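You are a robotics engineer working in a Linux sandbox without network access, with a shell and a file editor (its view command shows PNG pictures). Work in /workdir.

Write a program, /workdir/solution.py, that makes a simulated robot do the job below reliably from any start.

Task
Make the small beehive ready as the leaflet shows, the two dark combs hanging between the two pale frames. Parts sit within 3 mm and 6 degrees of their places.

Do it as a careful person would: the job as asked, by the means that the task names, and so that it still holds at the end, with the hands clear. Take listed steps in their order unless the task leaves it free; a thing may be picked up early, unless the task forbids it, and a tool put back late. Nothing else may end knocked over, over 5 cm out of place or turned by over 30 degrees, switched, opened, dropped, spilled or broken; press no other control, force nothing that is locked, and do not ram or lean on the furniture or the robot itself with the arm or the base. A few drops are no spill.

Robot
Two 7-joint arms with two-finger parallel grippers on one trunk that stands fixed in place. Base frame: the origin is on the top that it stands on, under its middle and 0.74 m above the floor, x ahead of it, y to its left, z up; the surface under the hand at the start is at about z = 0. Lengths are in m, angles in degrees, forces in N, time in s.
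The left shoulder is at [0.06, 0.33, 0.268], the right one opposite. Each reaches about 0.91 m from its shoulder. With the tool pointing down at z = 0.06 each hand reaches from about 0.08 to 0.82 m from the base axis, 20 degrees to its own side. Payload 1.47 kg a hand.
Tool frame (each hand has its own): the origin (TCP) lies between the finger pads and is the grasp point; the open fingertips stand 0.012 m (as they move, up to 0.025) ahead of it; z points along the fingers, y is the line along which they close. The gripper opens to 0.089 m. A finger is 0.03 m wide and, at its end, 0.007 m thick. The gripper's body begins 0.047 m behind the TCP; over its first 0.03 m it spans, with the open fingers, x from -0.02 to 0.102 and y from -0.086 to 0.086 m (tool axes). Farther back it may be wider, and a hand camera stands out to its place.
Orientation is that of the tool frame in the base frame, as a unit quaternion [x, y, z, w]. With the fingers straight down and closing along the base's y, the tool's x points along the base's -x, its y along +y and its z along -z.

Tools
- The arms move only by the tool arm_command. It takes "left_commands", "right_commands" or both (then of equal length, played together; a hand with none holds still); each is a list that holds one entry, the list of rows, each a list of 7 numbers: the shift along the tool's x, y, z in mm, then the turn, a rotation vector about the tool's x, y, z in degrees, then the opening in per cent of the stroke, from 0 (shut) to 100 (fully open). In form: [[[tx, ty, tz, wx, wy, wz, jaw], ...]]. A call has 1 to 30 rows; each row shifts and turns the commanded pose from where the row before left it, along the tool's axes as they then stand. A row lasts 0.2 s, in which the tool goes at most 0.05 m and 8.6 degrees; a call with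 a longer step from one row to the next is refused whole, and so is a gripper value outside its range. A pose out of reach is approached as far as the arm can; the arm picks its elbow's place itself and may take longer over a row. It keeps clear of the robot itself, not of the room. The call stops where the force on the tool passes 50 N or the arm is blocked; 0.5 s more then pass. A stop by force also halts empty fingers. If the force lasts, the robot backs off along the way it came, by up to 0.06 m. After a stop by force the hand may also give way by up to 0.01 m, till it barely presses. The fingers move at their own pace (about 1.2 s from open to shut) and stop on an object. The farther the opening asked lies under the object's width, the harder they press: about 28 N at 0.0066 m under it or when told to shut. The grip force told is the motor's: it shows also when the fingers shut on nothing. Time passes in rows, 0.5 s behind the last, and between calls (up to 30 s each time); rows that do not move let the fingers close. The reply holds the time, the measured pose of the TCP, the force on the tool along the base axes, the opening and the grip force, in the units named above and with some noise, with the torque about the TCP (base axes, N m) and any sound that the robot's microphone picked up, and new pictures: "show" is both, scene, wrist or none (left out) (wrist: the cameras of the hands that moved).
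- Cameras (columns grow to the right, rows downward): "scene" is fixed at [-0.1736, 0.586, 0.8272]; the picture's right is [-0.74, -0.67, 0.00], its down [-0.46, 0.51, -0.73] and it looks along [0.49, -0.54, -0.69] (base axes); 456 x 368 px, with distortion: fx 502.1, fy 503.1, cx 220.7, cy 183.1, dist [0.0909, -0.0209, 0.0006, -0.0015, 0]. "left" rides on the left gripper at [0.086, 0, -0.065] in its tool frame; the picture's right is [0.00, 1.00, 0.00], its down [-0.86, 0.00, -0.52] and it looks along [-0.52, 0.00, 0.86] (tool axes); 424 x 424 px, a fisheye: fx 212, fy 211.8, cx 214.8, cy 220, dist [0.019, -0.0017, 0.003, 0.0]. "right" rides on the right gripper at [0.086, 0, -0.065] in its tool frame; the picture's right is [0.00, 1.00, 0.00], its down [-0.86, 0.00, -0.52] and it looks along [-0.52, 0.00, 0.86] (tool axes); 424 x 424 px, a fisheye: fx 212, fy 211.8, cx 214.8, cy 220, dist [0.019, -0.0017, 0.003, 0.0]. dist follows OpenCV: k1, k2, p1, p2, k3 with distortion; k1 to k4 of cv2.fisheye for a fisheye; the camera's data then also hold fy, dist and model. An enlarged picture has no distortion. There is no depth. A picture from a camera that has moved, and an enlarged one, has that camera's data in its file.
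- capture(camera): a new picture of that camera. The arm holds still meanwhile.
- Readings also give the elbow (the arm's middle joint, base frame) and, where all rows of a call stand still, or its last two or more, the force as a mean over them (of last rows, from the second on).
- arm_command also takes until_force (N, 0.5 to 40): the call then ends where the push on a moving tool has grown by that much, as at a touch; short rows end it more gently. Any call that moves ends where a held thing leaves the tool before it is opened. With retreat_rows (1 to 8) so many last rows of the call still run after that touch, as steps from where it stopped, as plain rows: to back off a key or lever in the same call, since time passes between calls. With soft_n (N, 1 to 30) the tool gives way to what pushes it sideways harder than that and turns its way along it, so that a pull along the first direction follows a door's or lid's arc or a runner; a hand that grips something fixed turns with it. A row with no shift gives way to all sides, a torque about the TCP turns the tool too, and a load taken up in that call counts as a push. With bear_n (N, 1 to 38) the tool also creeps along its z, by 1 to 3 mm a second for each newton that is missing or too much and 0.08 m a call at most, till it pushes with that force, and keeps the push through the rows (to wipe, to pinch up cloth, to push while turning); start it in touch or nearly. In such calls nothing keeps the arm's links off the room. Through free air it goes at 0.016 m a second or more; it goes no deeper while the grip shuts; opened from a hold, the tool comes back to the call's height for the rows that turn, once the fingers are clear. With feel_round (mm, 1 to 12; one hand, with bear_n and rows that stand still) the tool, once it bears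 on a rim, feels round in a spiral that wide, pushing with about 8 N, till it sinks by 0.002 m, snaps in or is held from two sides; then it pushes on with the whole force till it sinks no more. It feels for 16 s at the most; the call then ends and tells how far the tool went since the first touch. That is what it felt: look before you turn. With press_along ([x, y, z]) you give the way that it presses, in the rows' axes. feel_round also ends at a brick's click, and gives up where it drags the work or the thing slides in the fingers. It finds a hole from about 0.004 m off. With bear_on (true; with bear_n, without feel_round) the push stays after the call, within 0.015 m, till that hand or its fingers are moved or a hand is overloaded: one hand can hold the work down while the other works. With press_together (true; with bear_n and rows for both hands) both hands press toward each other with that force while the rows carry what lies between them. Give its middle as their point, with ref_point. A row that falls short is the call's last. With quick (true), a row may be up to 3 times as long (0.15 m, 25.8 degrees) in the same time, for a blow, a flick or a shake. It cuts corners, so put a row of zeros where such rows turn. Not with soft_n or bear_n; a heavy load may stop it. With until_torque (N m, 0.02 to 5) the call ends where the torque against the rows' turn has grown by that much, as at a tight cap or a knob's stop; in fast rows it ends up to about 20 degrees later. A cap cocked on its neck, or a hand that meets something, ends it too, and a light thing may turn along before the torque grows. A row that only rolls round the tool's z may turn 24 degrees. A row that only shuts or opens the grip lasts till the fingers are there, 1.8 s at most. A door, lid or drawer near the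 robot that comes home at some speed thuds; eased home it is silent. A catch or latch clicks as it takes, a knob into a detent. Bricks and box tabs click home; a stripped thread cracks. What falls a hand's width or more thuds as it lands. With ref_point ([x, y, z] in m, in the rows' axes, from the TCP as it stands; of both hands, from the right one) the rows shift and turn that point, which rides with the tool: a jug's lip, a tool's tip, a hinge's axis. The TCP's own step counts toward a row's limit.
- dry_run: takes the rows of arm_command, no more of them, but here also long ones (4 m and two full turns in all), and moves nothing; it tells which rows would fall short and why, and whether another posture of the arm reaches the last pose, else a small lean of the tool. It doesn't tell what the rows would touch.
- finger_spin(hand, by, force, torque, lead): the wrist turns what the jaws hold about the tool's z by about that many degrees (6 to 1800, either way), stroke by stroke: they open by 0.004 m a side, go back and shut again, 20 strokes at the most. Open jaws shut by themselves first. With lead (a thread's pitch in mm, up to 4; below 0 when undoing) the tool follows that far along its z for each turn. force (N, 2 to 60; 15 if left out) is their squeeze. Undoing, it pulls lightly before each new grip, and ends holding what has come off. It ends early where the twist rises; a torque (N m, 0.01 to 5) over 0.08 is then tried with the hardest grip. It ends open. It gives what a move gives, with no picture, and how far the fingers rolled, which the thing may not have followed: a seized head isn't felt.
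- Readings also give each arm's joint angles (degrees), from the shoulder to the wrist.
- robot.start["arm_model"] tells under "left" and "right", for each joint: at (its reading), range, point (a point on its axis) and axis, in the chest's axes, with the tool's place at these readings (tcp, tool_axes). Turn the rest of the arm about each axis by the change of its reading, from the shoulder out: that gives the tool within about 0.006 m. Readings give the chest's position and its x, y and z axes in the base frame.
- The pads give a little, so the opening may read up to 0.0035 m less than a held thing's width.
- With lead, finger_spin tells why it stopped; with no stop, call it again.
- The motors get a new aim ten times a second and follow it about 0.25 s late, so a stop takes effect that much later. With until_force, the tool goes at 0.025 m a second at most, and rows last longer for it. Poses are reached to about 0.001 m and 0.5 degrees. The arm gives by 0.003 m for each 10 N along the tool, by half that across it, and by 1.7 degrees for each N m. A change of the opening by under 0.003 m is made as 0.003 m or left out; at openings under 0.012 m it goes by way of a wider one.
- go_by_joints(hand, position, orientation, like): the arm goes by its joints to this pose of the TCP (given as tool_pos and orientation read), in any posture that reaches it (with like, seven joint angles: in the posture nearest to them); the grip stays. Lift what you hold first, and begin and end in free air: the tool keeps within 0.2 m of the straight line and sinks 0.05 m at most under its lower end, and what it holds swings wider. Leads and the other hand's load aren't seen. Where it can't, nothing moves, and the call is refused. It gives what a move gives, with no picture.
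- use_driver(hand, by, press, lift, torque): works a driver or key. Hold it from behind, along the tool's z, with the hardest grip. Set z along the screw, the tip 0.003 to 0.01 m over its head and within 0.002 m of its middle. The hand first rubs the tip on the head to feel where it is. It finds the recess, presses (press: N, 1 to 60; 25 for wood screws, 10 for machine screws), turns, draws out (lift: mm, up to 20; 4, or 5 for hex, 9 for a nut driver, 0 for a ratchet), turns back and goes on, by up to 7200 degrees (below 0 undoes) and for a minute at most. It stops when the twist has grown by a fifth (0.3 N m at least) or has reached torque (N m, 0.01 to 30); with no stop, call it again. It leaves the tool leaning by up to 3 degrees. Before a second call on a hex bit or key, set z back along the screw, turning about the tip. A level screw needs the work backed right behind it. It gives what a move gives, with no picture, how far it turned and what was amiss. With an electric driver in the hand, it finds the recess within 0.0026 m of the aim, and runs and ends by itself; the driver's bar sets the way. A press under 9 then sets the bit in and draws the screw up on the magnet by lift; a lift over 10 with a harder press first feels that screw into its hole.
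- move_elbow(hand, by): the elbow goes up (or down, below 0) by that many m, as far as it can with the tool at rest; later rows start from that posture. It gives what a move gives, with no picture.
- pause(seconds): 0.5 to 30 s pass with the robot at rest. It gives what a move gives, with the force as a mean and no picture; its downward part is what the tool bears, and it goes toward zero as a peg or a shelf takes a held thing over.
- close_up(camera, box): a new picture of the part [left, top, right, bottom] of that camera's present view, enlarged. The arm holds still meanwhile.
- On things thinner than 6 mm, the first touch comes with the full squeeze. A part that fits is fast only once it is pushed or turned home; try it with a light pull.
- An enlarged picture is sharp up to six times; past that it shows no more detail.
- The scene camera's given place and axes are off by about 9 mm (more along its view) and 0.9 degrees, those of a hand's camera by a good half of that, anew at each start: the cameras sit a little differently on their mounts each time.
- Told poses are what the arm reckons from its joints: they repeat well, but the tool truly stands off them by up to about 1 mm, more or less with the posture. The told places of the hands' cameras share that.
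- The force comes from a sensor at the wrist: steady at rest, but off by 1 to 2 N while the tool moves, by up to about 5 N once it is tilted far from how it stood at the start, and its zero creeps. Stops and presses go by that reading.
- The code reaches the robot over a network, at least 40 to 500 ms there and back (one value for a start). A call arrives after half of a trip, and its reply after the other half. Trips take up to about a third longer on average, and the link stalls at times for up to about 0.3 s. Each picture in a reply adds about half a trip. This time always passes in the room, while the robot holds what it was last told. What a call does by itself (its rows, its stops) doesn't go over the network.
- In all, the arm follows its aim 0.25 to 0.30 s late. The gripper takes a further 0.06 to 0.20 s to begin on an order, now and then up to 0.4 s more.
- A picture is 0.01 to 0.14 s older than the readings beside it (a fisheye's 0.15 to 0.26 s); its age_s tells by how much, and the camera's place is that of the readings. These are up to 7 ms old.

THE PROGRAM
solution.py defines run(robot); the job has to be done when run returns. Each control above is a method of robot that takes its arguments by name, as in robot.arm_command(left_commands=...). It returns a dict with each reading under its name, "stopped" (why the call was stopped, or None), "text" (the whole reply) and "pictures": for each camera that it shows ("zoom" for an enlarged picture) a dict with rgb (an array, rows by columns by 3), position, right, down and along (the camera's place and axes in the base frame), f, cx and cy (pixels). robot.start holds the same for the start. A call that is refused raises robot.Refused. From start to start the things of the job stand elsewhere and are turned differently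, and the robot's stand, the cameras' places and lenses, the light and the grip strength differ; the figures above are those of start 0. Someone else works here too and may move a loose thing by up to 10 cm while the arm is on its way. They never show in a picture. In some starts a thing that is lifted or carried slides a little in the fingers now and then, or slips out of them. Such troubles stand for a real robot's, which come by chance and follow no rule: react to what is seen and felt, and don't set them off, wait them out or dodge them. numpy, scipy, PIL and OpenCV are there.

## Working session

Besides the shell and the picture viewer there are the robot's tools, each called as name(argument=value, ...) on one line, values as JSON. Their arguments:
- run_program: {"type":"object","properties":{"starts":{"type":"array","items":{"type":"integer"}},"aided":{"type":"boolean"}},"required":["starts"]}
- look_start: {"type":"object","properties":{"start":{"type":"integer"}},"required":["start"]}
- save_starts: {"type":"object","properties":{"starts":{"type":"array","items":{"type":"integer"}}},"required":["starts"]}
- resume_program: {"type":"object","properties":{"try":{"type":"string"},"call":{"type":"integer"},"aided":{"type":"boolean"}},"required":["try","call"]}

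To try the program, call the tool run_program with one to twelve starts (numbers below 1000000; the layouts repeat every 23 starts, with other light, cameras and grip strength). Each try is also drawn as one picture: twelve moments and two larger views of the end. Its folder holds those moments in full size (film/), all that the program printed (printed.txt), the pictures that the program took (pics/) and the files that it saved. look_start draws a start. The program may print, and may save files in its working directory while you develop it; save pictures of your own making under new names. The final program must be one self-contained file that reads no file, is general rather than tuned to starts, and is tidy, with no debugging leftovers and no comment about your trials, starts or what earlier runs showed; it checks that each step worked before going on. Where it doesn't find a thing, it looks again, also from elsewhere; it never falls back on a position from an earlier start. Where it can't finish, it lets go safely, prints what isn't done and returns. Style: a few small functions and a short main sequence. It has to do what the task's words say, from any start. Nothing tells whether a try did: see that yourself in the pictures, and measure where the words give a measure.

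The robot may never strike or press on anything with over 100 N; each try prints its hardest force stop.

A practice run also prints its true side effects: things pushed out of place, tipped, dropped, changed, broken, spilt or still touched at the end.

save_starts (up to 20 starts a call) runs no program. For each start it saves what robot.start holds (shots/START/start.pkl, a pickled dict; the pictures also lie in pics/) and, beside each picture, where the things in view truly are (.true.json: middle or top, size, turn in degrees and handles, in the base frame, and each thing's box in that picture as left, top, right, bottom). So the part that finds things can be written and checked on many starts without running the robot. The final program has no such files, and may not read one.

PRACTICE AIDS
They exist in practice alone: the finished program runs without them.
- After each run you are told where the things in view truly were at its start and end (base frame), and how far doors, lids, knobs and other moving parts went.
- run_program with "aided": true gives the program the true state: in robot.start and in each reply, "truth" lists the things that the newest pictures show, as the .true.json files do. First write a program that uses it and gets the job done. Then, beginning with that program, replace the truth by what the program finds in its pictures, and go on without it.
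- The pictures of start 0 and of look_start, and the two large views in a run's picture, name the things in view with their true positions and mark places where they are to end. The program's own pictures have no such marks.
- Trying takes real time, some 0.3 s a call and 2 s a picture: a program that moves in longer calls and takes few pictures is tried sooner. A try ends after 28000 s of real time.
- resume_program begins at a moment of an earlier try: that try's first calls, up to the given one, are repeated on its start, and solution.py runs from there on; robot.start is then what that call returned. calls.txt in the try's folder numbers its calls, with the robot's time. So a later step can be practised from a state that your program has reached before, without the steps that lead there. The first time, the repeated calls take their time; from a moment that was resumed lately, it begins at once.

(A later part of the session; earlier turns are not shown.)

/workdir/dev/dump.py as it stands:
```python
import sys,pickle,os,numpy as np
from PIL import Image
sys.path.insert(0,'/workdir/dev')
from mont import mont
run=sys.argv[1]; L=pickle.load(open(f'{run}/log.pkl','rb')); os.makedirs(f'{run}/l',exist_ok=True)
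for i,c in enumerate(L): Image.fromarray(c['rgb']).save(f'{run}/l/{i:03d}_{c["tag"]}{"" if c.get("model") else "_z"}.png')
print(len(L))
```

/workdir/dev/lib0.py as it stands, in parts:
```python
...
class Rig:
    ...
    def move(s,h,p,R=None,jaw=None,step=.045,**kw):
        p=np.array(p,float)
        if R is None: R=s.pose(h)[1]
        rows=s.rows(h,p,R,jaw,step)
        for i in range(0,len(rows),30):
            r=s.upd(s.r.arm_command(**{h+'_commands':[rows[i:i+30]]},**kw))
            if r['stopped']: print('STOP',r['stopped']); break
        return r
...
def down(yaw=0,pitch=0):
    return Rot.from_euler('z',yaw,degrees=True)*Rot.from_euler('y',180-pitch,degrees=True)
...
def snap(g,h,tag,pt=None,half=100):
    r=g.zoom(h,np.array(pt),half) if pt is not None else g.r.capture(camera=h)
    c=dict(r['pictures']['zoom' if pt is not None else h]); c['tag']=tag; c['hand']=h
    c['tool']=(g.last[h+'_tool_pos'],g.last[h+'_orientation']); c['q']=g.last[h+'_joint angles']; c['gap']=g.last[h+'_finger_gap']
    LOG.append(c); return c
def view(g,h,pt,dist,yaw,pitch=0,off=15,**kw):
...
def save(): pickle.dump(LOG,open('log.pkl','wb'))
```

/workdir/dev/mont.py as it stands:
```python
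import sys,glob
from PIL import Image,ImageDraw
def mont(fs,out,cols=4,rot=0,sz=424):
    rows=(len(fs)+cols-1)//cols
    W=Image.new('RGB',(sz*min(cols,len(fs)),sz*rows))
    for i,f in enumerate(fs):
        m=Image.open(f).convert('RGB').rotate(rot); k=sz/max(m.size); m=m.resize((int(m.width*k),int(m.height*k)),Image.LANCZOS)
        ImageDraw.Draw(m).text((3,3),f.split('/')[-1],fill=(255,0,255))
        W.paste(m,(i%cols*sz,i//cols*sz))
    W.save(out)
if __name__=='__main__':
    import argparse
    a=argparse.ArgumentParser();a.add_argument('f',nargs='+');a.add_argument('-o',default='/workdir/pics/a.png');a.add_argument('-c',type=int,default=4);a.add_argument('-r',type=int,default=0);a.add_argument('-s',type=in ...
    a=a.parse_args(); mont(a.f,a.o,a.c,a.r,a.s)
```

View /workdir/pics/a.png

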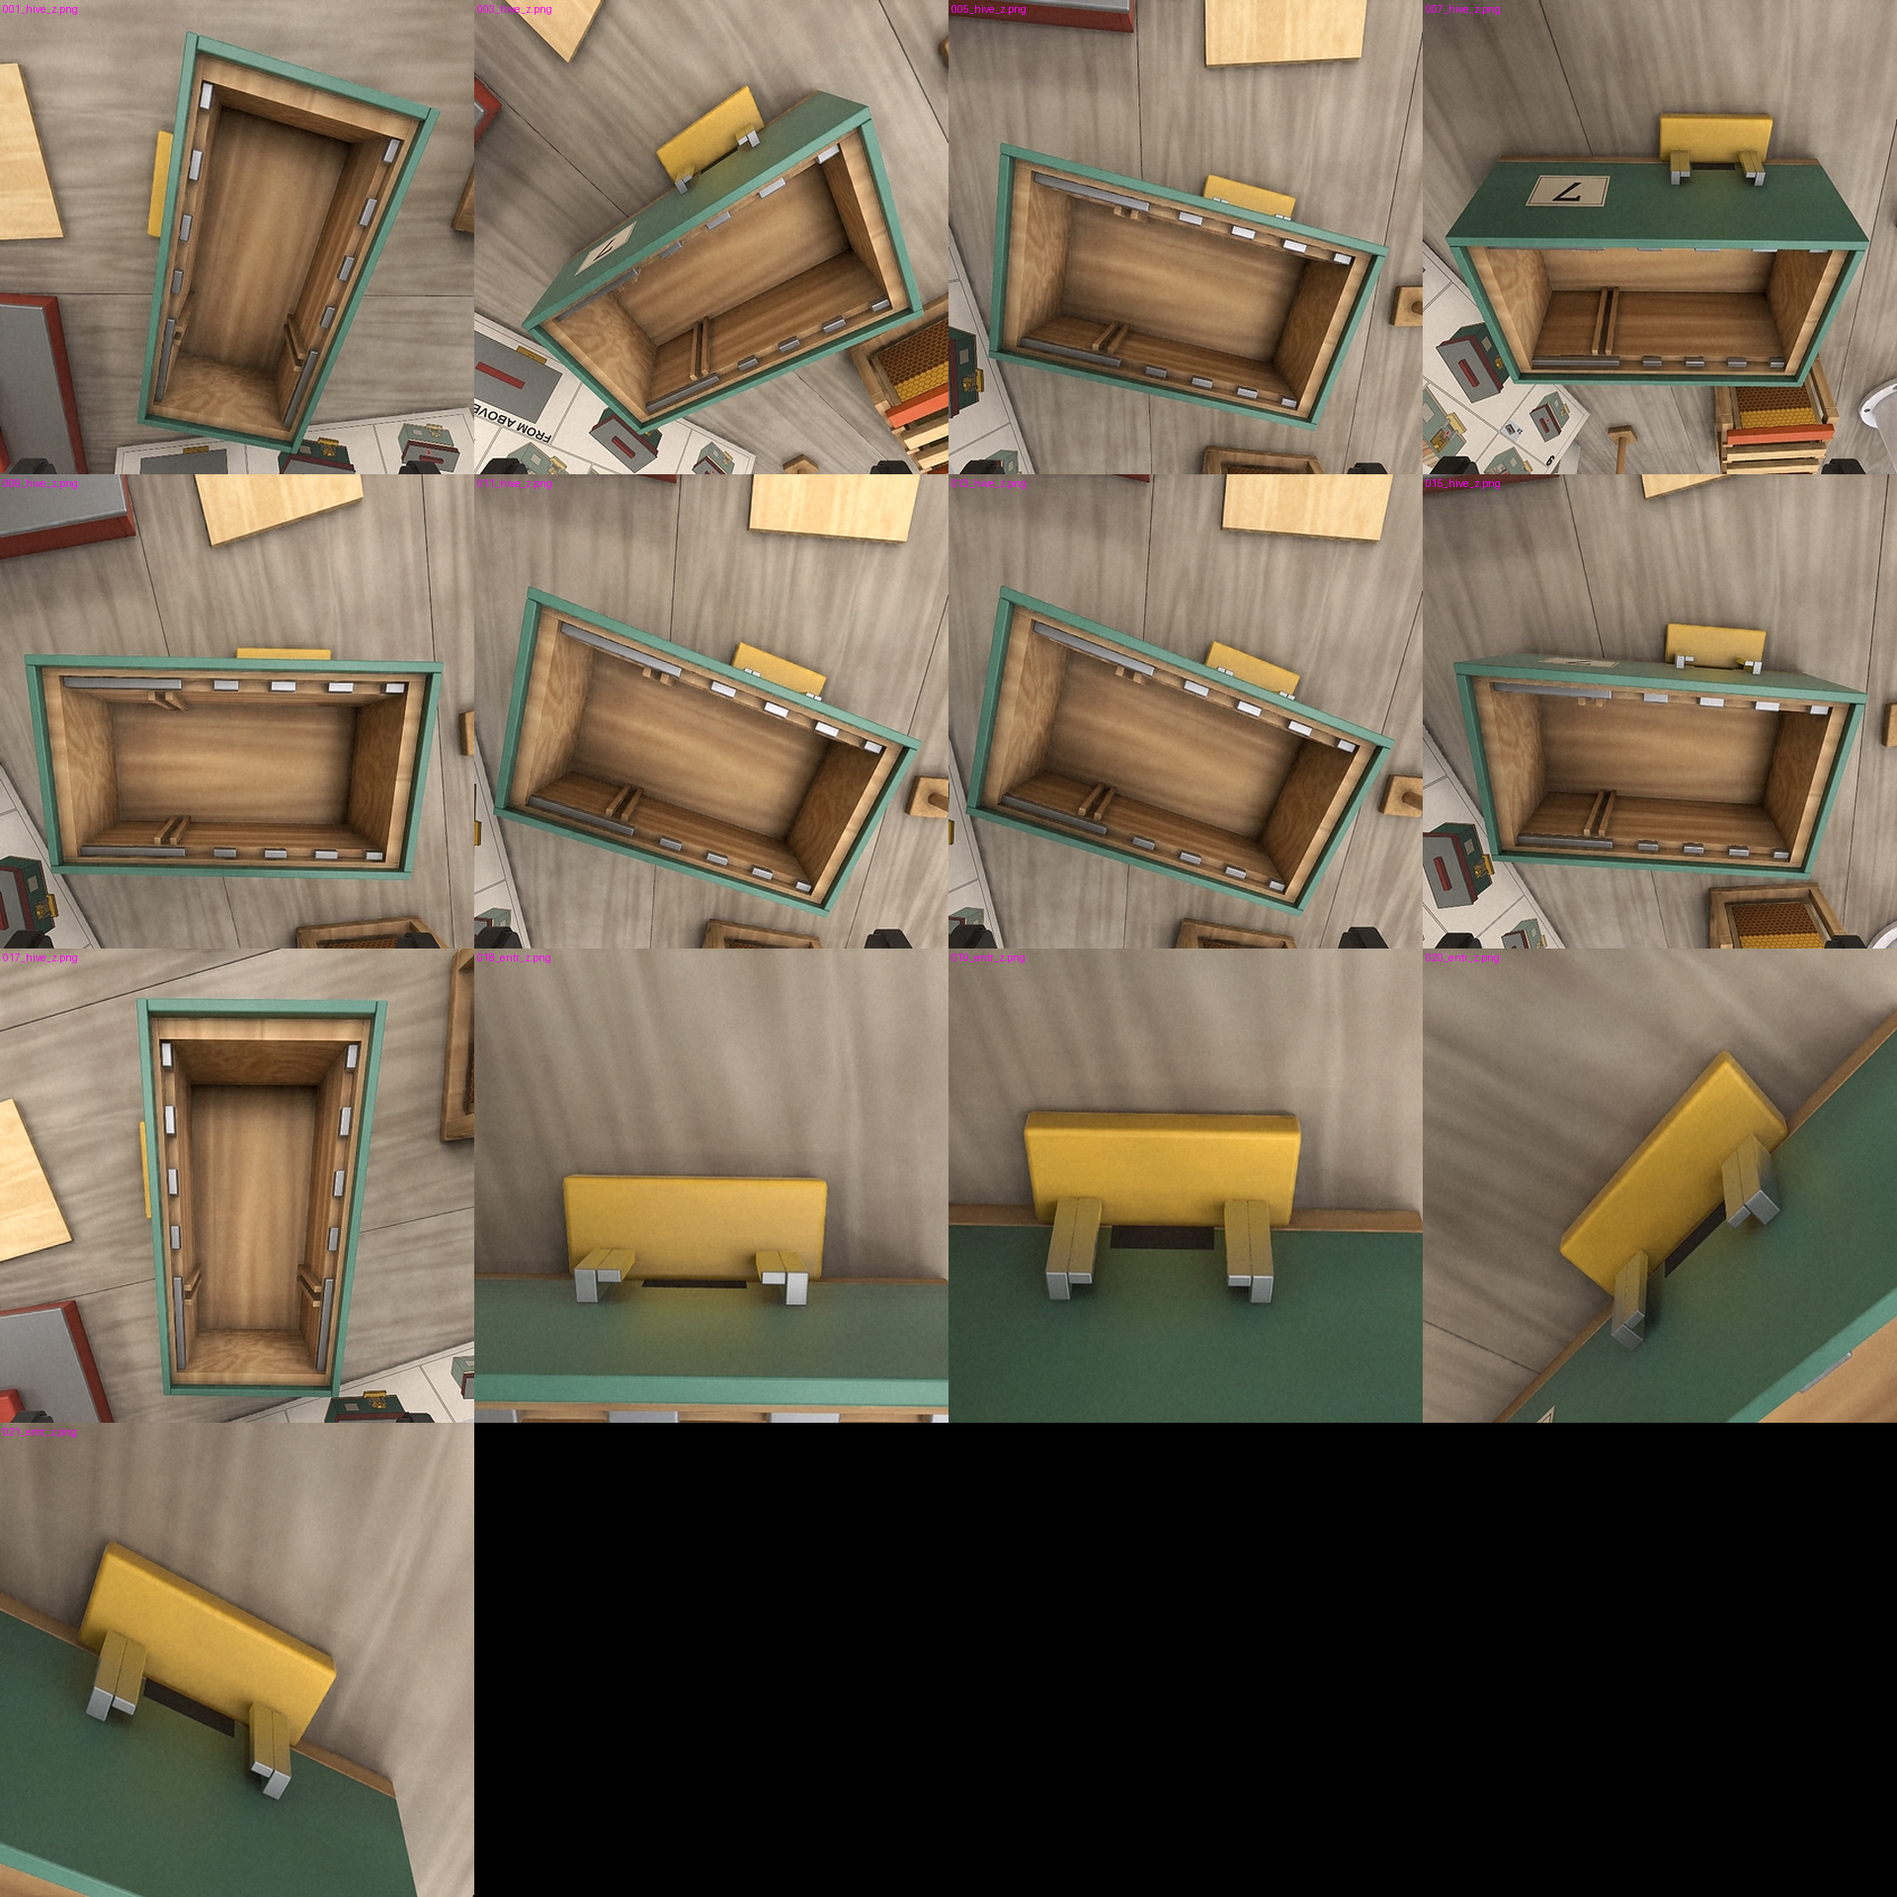

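View /workdir/pics/b.png

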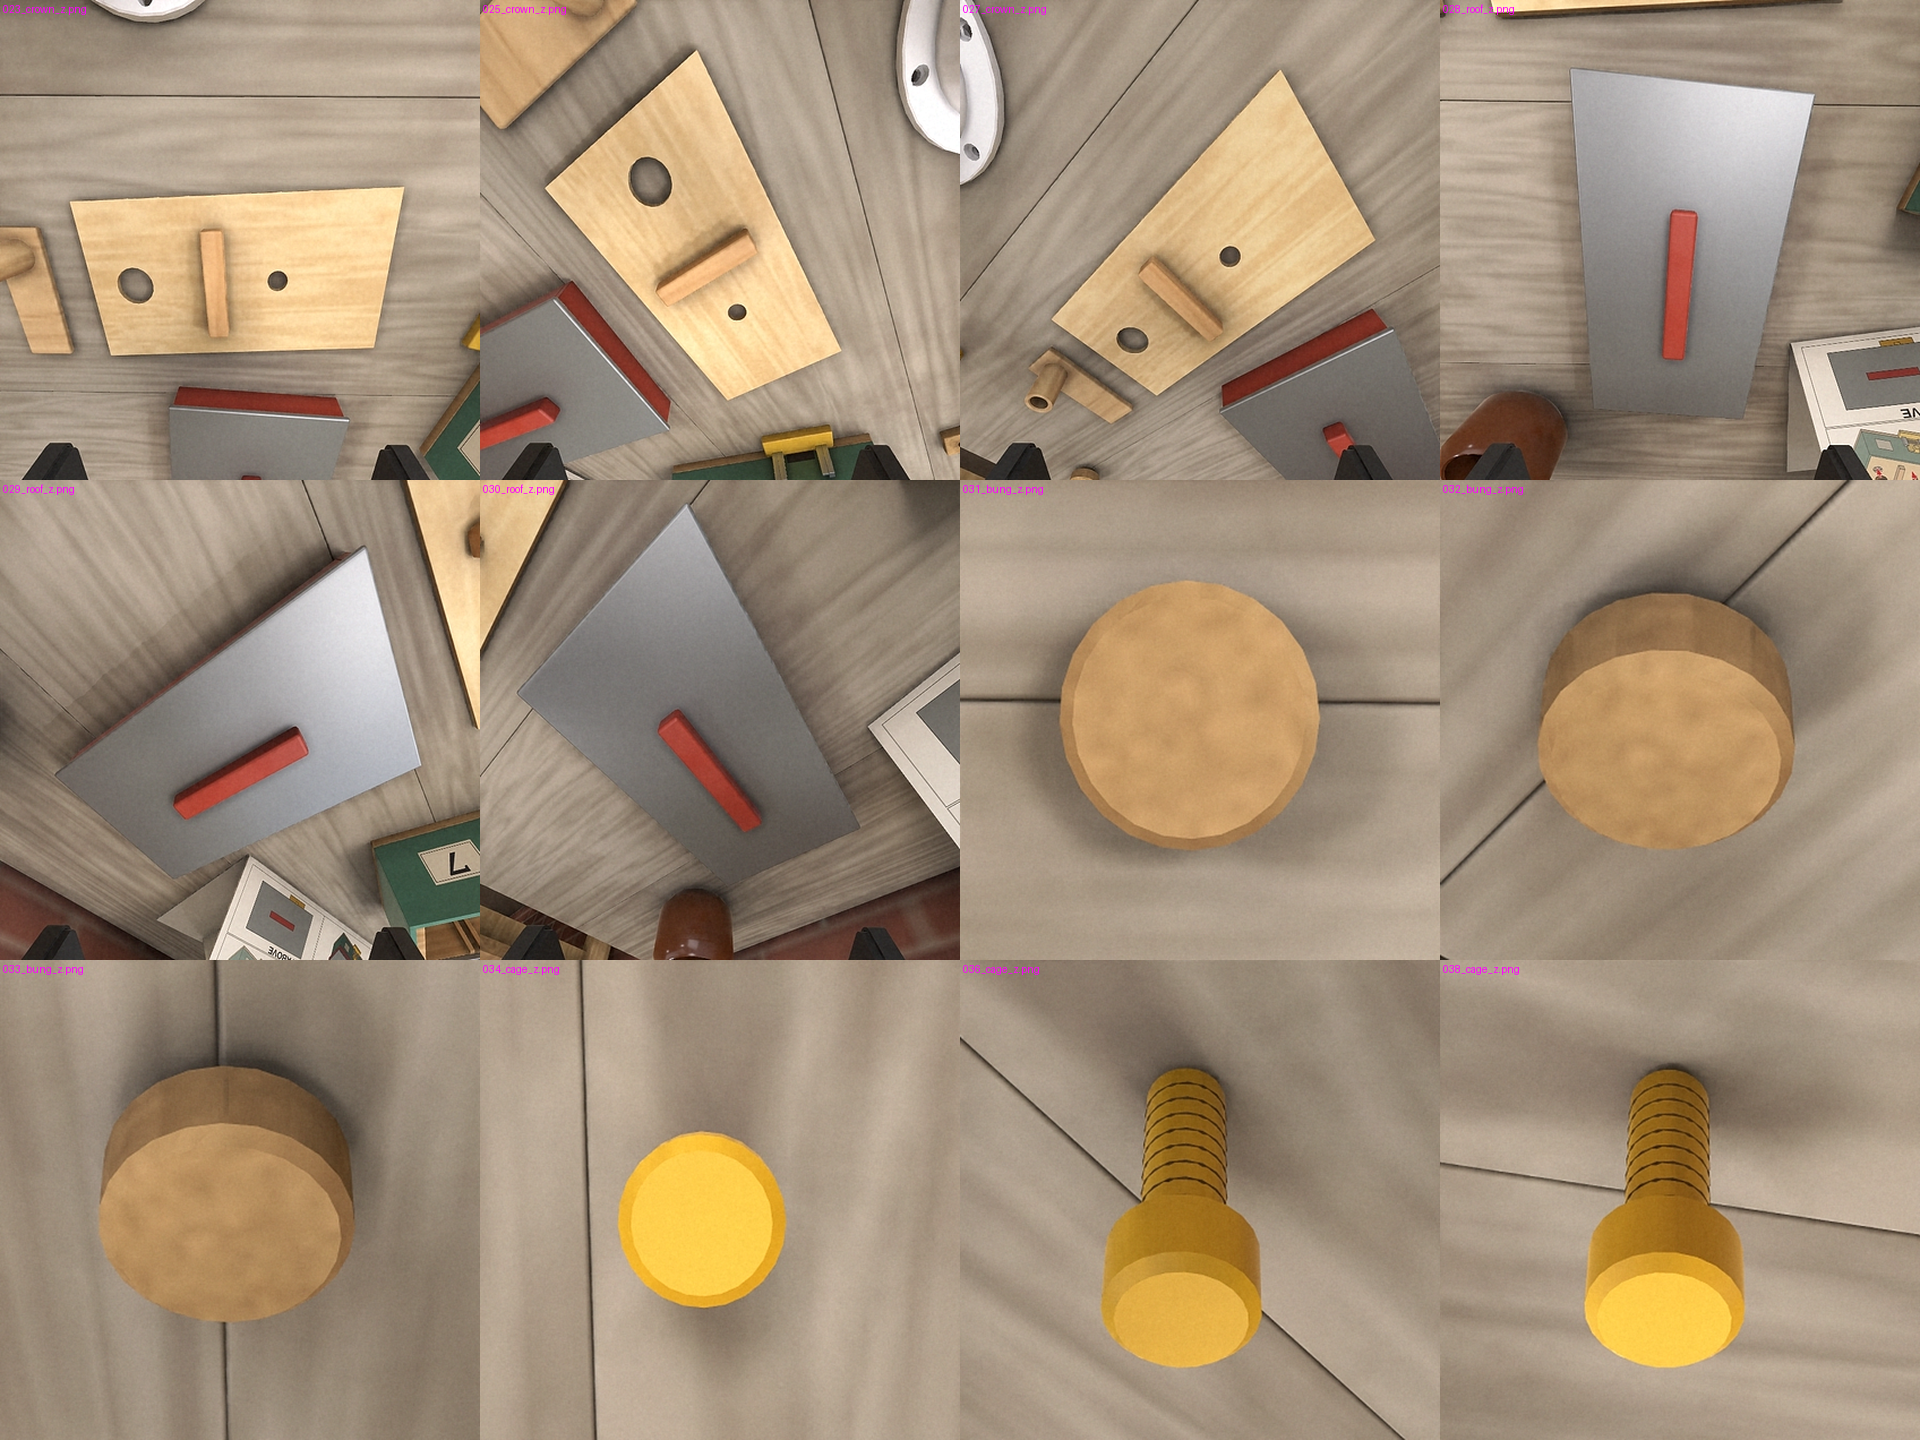

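```bash
cd /workdir; cat dev/lib0.py > solution.py; cat >> solution.py <<'E'
def run(robot):
    g=Rig(robot)
    g.move('right',[.35,-.4,.33],down(-20))
    h='left'
    C=[.265,.313,.06]
    for yaw,pitch in[(0,0),(-45,10),(-96,0),(-96,30),(-6,25),(-6,-25)]:
        view(g,h,C,.30,yaw,pitch); snap(g,h,'holder'); snap(g,h,'holder',C,90)
    C=[.275,.40,.05]
    for yaw,pitch in[(-6,0),(-50,25),(-96,10),(-96,40)]:
        view(g,h,C,.25,yaw,pitch,off=25); snap(g,h,'excl',C,65)
    C=[.29,.474,.01]
    for yaw,pitch in[(-15,0),(-15,35),(-105,0),(-105,40),(-150,30),(-195,35)]:
        view(g,h,C,.2,yaw,pitch,off=25); snap(g,h,'slide',C,50)
    g.move(h,[.4,.4,.3],down(-60))
    C=[.479,.329,.04]
    for yaw,pitch in[(-60,0),(-30,30),(-90,30)]:
        view(g,h,C,.23,yaw,pitch,off=25); snap(g,h,'float',C,55)
    g.move(h,[.5,.45,.3],down(-30))
    C=[.617,.343,.05]
    for yaw,pitch in[(-30,0),(9,20),(-81,0),(-81,30)]:
        view(g,h,C,.27,yaw,pitch,off=25); snap(g,h,'trough',C,60)
    g.move(h,[.3,.3,.3],down(-60))
    H=[.341,-.004,.08]
    for yaw,pitch in[(-103,0),(-60,0),(-13,0),(-103,25)]:
        view(g,h,H,.30,yaw,pitch); snap(g,h,'hive'); snap(g,h,'hive',H,100)
    save()
E
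```

```text
(no output)
```

run_program(starts=[0])

```text
start 0: the program ran to its end; ended at 54 s after 68 calls; force stops 0; side effects: none; picture: runs/007_start0/film.png
truly, at the start (base frame, m): hive box middle [0.341, -0.004, 0.06], turned -13.0 degrees; foundation frame middle [0.259, 0.253, 0.062], turned -96.0 degrees; comb frame middle [0.268, 0.332, 0.062], turned -96.0 degrees; comb frame middle [0.255, 0.213, 0.062], turned -96.0 degrees; foundation frame middle [0.263, 0.293, 0.062], turned -96.0 degrees; queen excluder middle [0.273, 0.38, 0.061], turned -96.0 degrees; entrance slide middle [0.29, 0.474, 0.005], turned -15.0 degrees; feeder trough middle [0.617, 0.343, 0.049], turned 99.0 degrees; cork float middle [0.119, 0.028, 0.045], turned -89.0 degrees; cork float middle [0.479, 0.329, 0.045], turned -179.0 degrees; crown board middle [0.269, -0.279, 0.012], turned -87.0 degrees; queen cage middle [0.177, -0.502, 0.027], turned -133.0 degrees; feed bung middle [0.381, -0.572, 0.01], turned 16.0 degrees; hive roof middle [0.508, -0.269, 0.029], turned 176.0 degrees; frame holder middle [0.265, 0.313, 0.051], turned -96.0 degrees; leaflet middle [0.637, 0.069, 0.133], turned -81.0 degrees
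truly, at the end (base frame, m): hive box middle [0.341, -0.004, 0.06], turned -13.0 degrees; foundation frame middle [0.259, 0.253, 0.062], turned -96.0 degrees; comb frame middle [0.268, 0.332, 0.062], turned -96.0 degrees; comb frame middle [0.255, 0.213, 0.062], turned -96.0 degrees; foundation frame middle [0.263, 0.293, 0.062], turned -96.0 degrees; entrance slide middle [0.29, 0.474, 0.005], turned -15.0 degrees; feeder trough middle [0.617, 0.343, 0.049], turned 99.0 degrees; cork float middle [0.119, 0.028, 0.045], turned -89.0 degrees; crown board middle [0.269, -0.279, 0.012], turned -87.0 degrees; queen cage middle [0.177, -0.502, 0.027], turned -133.0 degrees; feed bung middle [0.381, -0.572, 0.01], turned 16.0 degrees; hive roof middle [0.508, -0.269, 0.029], turned 176.0 degrees; cage holder middle [0.282, -0.445, 0.025], turned -90.0 degrees; leaflet middle [0.643, 0.067, 0.133], turned -82.0 degrees; frame holder middle [0.265, 0.313, 0.051], turned -96.0 degrees; honey crock middle [0.68, -0.45, 0.05], turned -90.0 degrees
1.5, -36.7, 114.7, -166.5]
left [0.265 0.31  0.283] -96 0 err 0.001 [128.1, -109.0, -24.5, 139.1, -41.6, 143.7, -175.4]
left [0.276 0.422 0.255] -96 30 err 0.0952 [129.7, -115.7, -19.0, 138.3, -40.6, 147.4, -175.3]
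left [0.174 0.323 0.264] -6 25 err 0.0333 [93.0, -115.6, -11.8, 159.2, -35.5, 124.7, -143.8]
left [0.361 0.303 0.261] -6 -25 err 0.0006 [109.2, -75.4, -61.2, 117.2, -40.9, 122.7, -122.1]
left [0.334 0.394 0.234] -6 0 err 0.0005 [84.4, -97.2, -46.9, 141.4, -57.9, 121.3, -134.0]
left [0.26  0.418 0.242] -50 25 err 0.0232 [65.6, -115.6, -39.4, 152.3, -52.8, 117.4, -175.4]
left [0.272 0.373 0.241] -96 10 err 0.036 [67.3, -115.3, -38.9, 151.7, -52.6, 118.2, -175.2]
left [0.283 0.472 0.229] -96 40 err 0.0657 [67.5, -115.2, -39.0, 151.6, -52.6, 118.2, -175.5]
left [0.353 0.457 0.144] -15 0 err 0.0009 [67.4, -98.1, -64.9, 146.0, -73.0, 110.4, -160.4]
left [0.267 0.48  0.157] -15 35 err 0.0429 [38.8, -115.9, -64.7, 162.4, -75.6, 103.5, -175.7]
left [0.273 0.411 0.144] -105 0 err 0.0662 [39.5, -115.2, -64.3, 162.3, -75.3, 103.7, -175.6]
left [0.299 0.509 0.154] -105 40 err 0.0436 [40.3, -115.8, -63.9, 162.2, -75.4, 104.3, -175.1]
left [0.299 0.479 0.158] -150 30 err 0.0179 [41.0, -115.4, -63.9, 161.6, -75.0, 104.4, -175.2]
left [0.313 0.468 0.157] -195 35 err 0.005 [41.4, -115.2, -63.7, 161.4, -74.7, 104.3, -175.4]
left [0.51  0.276 0.204] -60 0 err 0.1039 [138.3, -114.5, -27.1, 119.0, -85.9, 155.7, -175.1]
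left [0.454 0.343 0.213] -30 30 err 0.0006 [85.2, -115.6, -58.6, 148.4, -87.4, 99.4, -163.9]
left [0.479 0.358 0.213] -90 30 err 0.0243 [86.1, -115.8, -58.7, 144.4, -83.3, 98.8, -175.3]
left [0.667 0.314 0.253] -30 0 err 0.0006 [139.0, -73.8, -72.9, 71.2, -79.1, 111.0, -175.5]
left [0.601 0.341 0.261] 9 20 err 0.0009 [111.2, -79.4, -64.8, 112.9, -86.9, 97.2, -124.6]
left [0.626 0.286 0.253] -81 0 err 0.0276 [127.6, -90.0, -56.8, 98.7, -90.0, 114.2, -175.5]
left [0.609 0.394 0.255] -81 30 err 0.084 [127.7, -89.8, -57.0, 98.4, -90.0, 114.2, -175.4]
left [ 0.34  -0.007  0.303] -103 0 err 0.0071 [175.2, -91.3, -44.4, 106.0, -75.6, 134.0, -175.3]
left [ 0.342 -0.006  0.303] -60 0 err 0.0012 [166.0, -79.6, -54.1, 106.0, -67.1, 120.0, -138.5]
left [ 0.344 -0.005  0.303] -13 0 err 0.0007 [159.4, -70.4, -59.5, 107.0, -60.6, 111.4, -95.6]
STOP stopped in row 12 (left hand): the arm was blocked (forearm on something outside); the commanded pose is now the measured one
left [0.362 0.085 0.284] -103 25 err 0.0215 [155.0, -110.7, -35.3, 125.6, -75.1, 122.6, -175.3]
```

```bash
cd /workdir; python3 dev/dump.py runs/007_start0; python3 dev/mont.py runs/007_start0/l/*{holder,excl}_z.png -c 4 -s 480;  python3 dev/mont.py runs/007_start0/l/*{slide,float,trough}_z.png -c 5 -s 400 -o pics/b.png
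```

```text
37
```

View /workdir/pics/a.png

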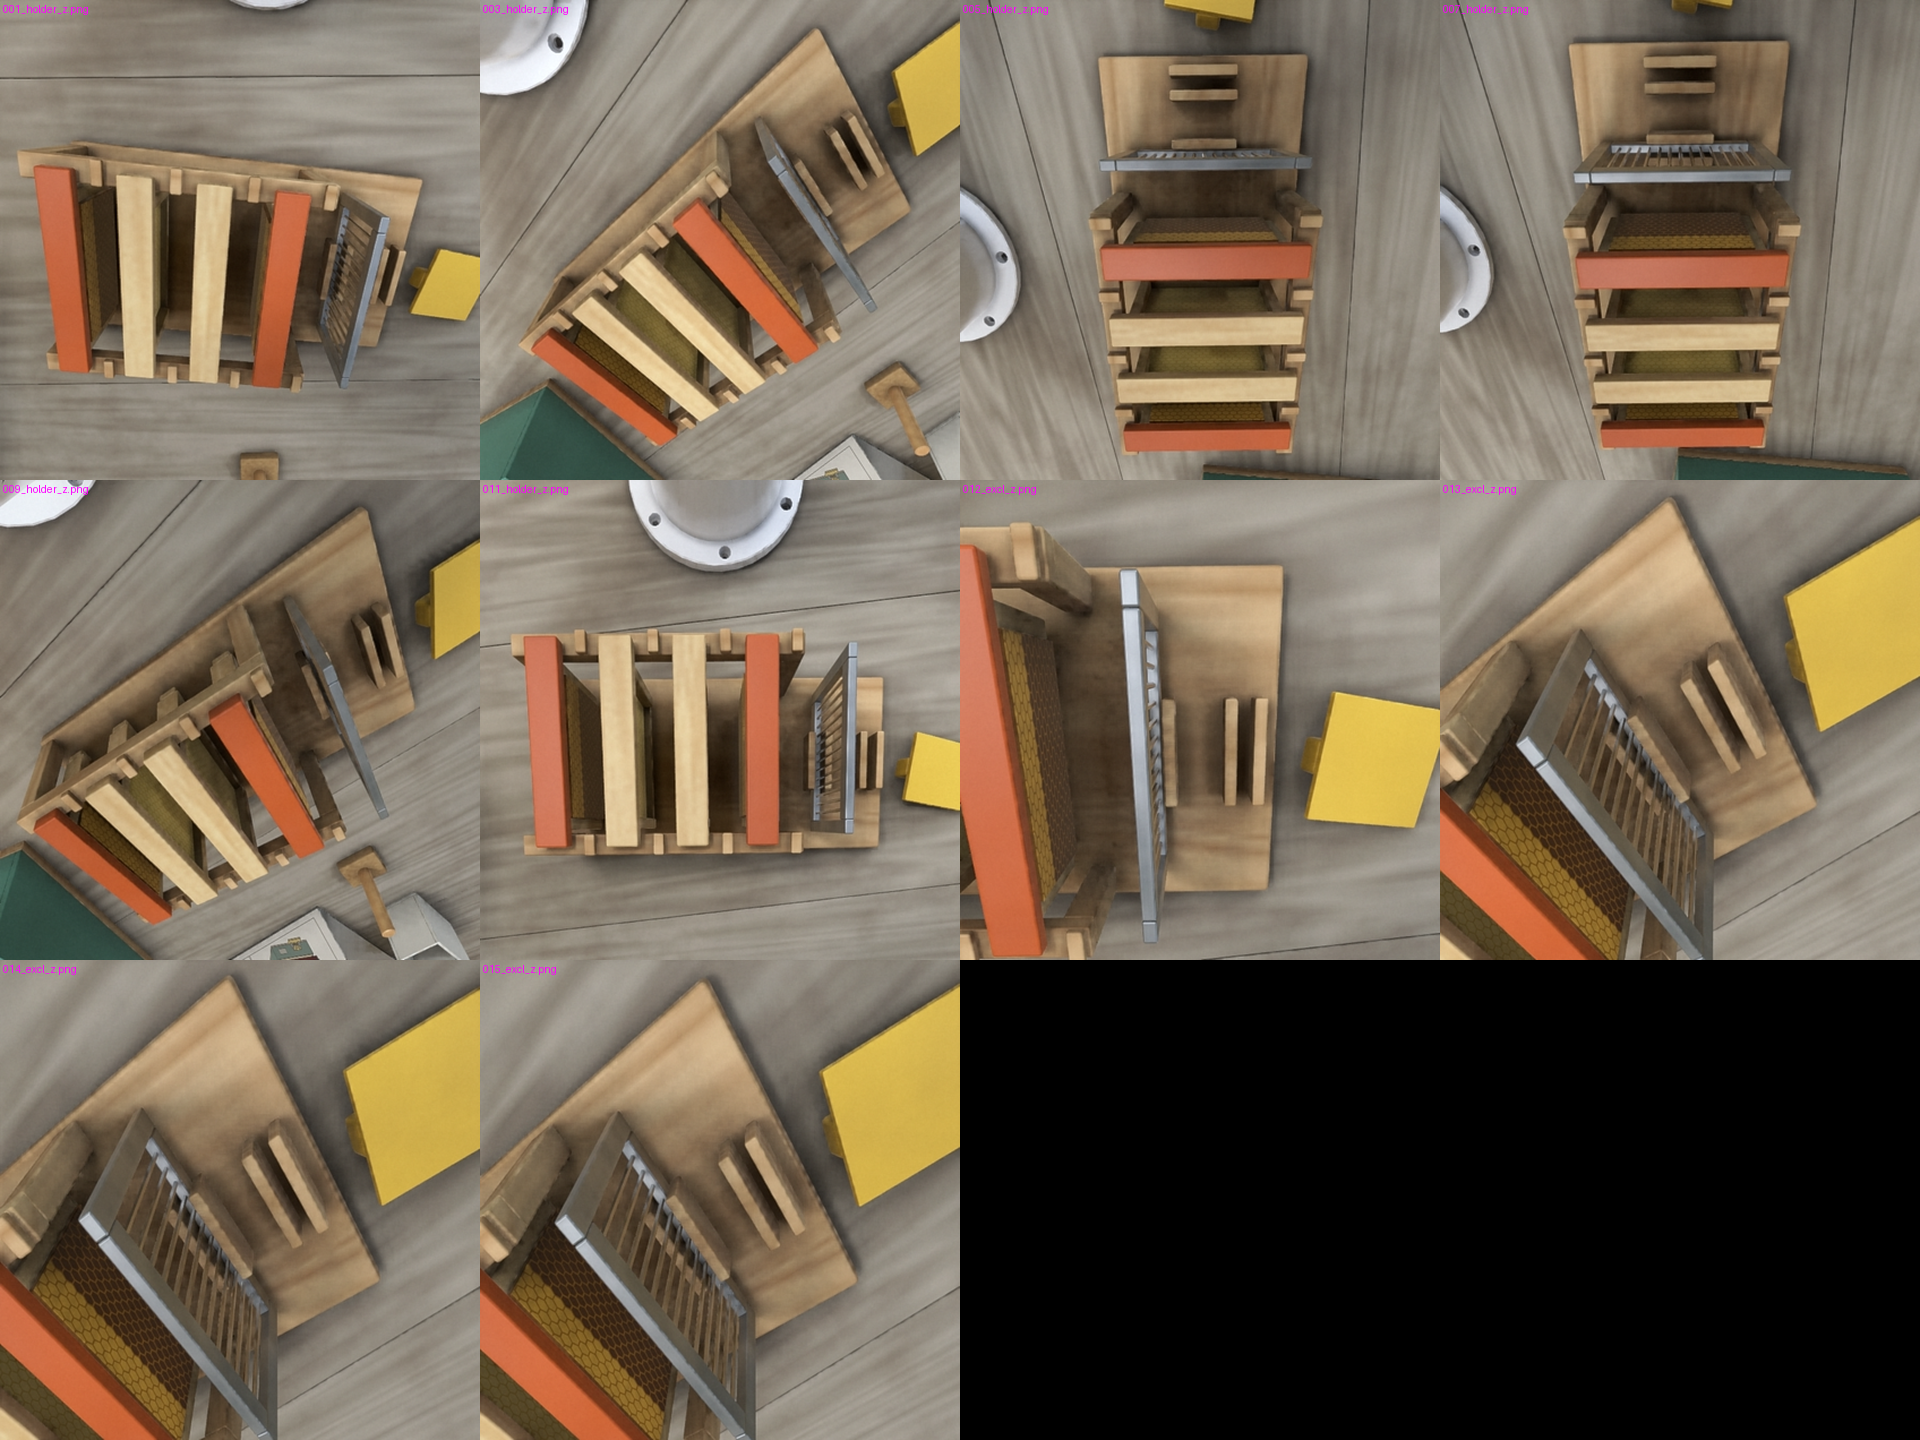

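View /workdir/pics/b.png

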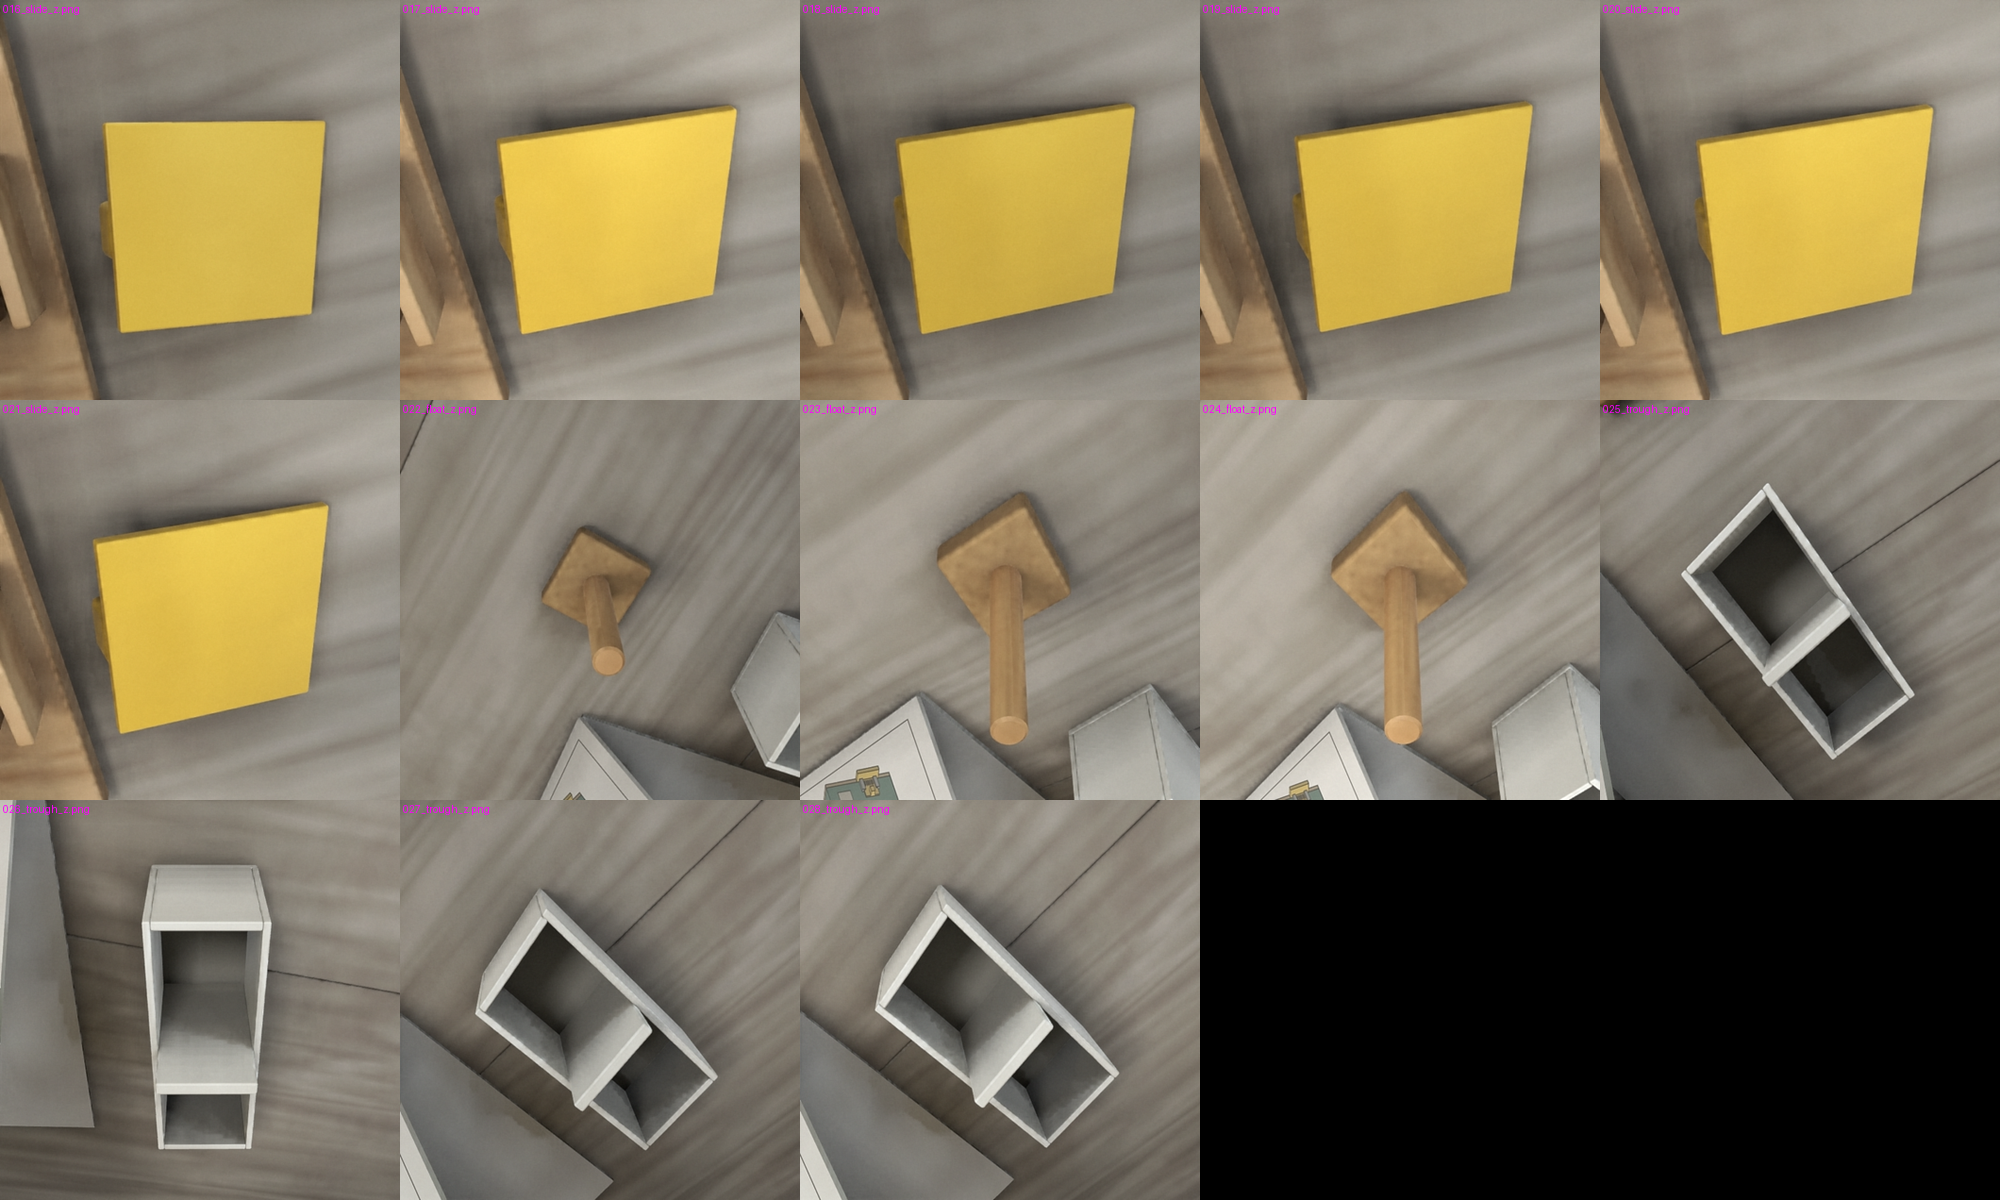

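```bash
cd /workdir; cat > dev/calib0.py <<'E'
import sys,pickle,numpy as np,cv2
from scipy.spatial.transform import Rotation as Rot
from scipy.optimize import least_squares
def rays(c,uv):
    x=(uv[:,0]-c['cx'])/c['f']; y=(uv[:,1]-c['cy'])/c.get('fy',c['f'])
    if c.get('model')=='fisheye':
        d=np.hypot(x,y)+1e-12; t=d.copy(); k=c['dist']
        for _ in range(8): t=d/(1+k[0]*t**2+k[1]*t**4+k[2]*t**6)
        return np.c_[x/d*np.sin(t),y/d*np.sin(t),np.cos(t)]
    v=np.c_[x,y,np.ones(len(x))]; return v/np.linalg.norm(v,axis=1)[:,None]
def cam(c,e):
    R=np.array([c['right'],c['down'],c['along']]).T
    U,_,V=np.linalg.svd(R); R=U@V
    return c['position']+R@e[:3],R@Rot.from_rotvec(e[3:6]).as_matrix()
def calib(L):
    sift=cv2.SIFT_create(contrastThreshold=0.01)
    F=[]
    for c in L:
        g=cv2.cvtColor(c['rgb'],cv2.COLOR_RGB2GRAY); k,d=sift.detectAndCompute(g,None)
        uv=np.array([p.pt for p in k])-.25; F.append((rays(c,uv),d))
    M=[]
    def res(e,i,j,a,b):
        p,R=cam(L[i],e); q,S=cam(L[j],e); a=a@R.T; b=b@S.T
        n=np.cross(a,b); s=np.linalg.norm(n,axis=1)+1e-9
        return n@(q-p)/s
    for i in range(len(L)):
        for j in range(i):
            if np.linalg.norm(L[i]['position']-L[j]['position'])<.04: continue
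            m=[x for x,y in cv2.BFMatcher().knnMatch(F[i][1],F[j][1],k=2) if x.distance<.7*y.distance]
            if len(m)<8: continue
            a=F[i][0][[x.queryIdx for x in m]]; b=F[j][0][[x.trainIdx for x in m]]
            ok=abs(res(np.zeros(6),i,j,a,b))<.015
            if ok.sum()>=8: M.append((i,j,a[ok],b[ok]))
    f=lambda e:np.concatenate([res(e,*m) for m in M])*1000
    e=np.zeros(6)
    for sc in(3,1,.4): r=least_squares(f,e,loss='cauchy',f_scale=sc,x_scale=[1e-3]*6); e=r.x
    print(len(M),len(r.fun),'med',np.median(abs(r.fun)),'before',np.median(abs(f(np.zeros(6)))),(e[:3]*1000).round(2),np.degrees(e[3:]).round(3), np.sqrt(np.diag(np.linalg.inv(r.jac.T@r.jac)))*.4*1000)
    return e
if __name__=='__main__':
    for run in sys.argv[1:]:
        L=pickle.load(open(run+'/log.pkl','rb'))
        c=L[0]; R=Rot.from_quat(c['tool'][1]); print(R.inv().apply(c['position']-c['tool'][0]),R.inv().apply(c['along']))
        calib([c for c in L if c.get('model')]); calib([c for c in L if not c.get('model')]); e=calib(L); print(list(e))
E
python3 dev/calib0.py runs/006_start0 runs/007_start0; python3 -c "
import pickle,numpy as np
from scipy.spatial.transform import Rotation as Rot
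for s in range(6):
  st=pickle.load(open(f'shots/{s}/start.pkl','rb'))
  for h in('left','right'):
    c=st['pictures'][h];R=Rot.from_quat(st[h+'_orientation']); print(s,h,R.inv().apply(c['position']-st[h+'_tool_pos']).round(4),R.inv().apply(c['along']).round(3),c['f'],c['fy'],c['cx'],c['cy'],c['dist'],c['rgb'].shape)
"
```

```text
[ 0.0870993 -0.0003484 -0.0649   ] [-5.16905465e-01 -3.32389070e-04  8.56000000e-01]
68 5386 med 1.0494708178169136 before 1.8632279090436623 [4.69 4.36 5.31] [ 0.438 -0.139 -0.445] [0.06637043 0.11321407 0.17274021 0.20904204 0.1878752  0.18815394]
63 2302 med 0.7600145618184009 before 1.5828509099632169 [4.14 3.08 3.99] [ 0.267 -0.192 -0.436] [0.12489885 0.24905162 0.36260201 0.61904512 0.37285301 0.42938359]
248 10207 med 1.0715900741547428 before 1.9585229051856299 [4.16 3.25 5.47] [ 0.318 -0.175 -0.38 ] [0.05184519 0.09675315 0.12794714 0.20548539 0.14998078 0.14834313]
[np.float64(0.00416126566531174), np.float64(0.003253133552296921), np.float64(0.005465615795797022), np.float64(0.005543279716757653), np.float64(-0.003056638511709776), np.float64(-0.006626572916466427)]
[ 0.08657283 -0.0001     -0.06367327] [-5.16087766e-01 -5.00000000e-04  8.56633888e-01]
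44 3677 med 1.092064789745483 before 2.1494686650661334 [-3.63  1.18 -2.03] [-0.424  0.491  0.564] [0.0856451  0.11347472 0.18346121 0.2014379  0.17811055 0.16068445]
63 1777 med 0.6260289271553506 before 1.3382064162399372 [-3.92  1.05 -2.85] [-0.412  0.34   0.722] [0.15761835 0.25911295 0.25473596 0.59332464 0.42953181 0.43472584]
172 6871 med 0.9702829882198117 before 1.768904037662597 [-4.03  1.47 -2.38] [-0.367  0.462  0.628] [0.0607202  0.08275158 0.11476681 0.16125851 0.13898607 0.11836366]
[np.float64(-0.004029471406110058), np.float64(0.0014728195618746434), np.float64(-0.0023849981317990055), np.float64(-0.006411407899924974), np.float64(0.008056987525497378), np.float64(0.010955909133110363)]
0 left [ 0.0865  0.0001 -0.0635] [-0.517 -0.002  0.856] 212.0 211.8 214.8 220.0 [ 0.019  -0.0017  0.003   0.    ] (424, 424, 3)
0 right [ 0.0871 -0.0002 -0.065 ] [-0.517 -0.     0.856] 212.0 211.8 214.8 220.0 [ 0.019  -0.0017  0.003   0.    ] (424, 424, 3)
1 left [ 0.0862 -0.0001 -0.0635] [-0.517  0.001  0.856] 212.0 211.8 214.8 220.0 [ 0.019  -0.0017  0.003   0.    ] (424, 424, 3)
1 right [ 0.0868  0.0004 -0.0649] [-0.516  0.001  0.856] 212.0 211.8 214.8 220.0 [ 0.019  -0.0017  0.003   0.    ] (424, 424, 3)
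2 left [ 0.0863  0.0005 -0.0638] [-0.518 -0.     0.856] 212.0 211.8 214.8 220.0 [ 0.019  -0.0017  0.003   0.    ] (424, 424, 3)
2 right [ 0.087   0.0003 -0.0648] [-0.517  0.     0.856] 212.0 211.8 214.8 220.0 [ 0.019  -0.0017  0.003   0.    ] (424, 424, 3)
3 left [ 0.0867  0.0004 -0.0635] [-0.516  0.002  0.857] 212.0 211.8 214.8 220.0 [ 0.019  -0.0017  0.003   0.    ] (424, 424, 3)
3 right [ 0.0872 -0.0002 -0.0647] [-0.517  0.003  0.856] 212.0 211.8 214.8 220.0 [ 0.019  -0.0017  0.003   0.    ] (424, 424, 3)
4 left [ 0.0864 -0.0002 -0.0635] [-0.518 -0.     0.855] 212.0 211.8 214.8 220.0 [ 0.019  -0.0017  0.003   0.    ] (424, 424, 3)
4 right [ 0.0862 -0.0006 -0.0649] [-0.518 -0.     0.855] 212.0 211.8 214.8 220.0 [ 0.019  -0.0017  0.003   0.    ] (424, 424, 3)
5 left [ 0.0862 -0.0002 -0.0635] [-0.517 -0.     0.856] 212.0 211.8 214.8 220.0 [ 0.019  -0.0017  0.003   0.    ] (424, 424, 3)
5 right [ 0.0857 -0.0003 -0.065 ] [-0.517 -0.001  0.856] 212.0 211.8 214.8 220.0 [ 0.019  -0.0017  0.003   0.    ] (424, 424, 3)
```

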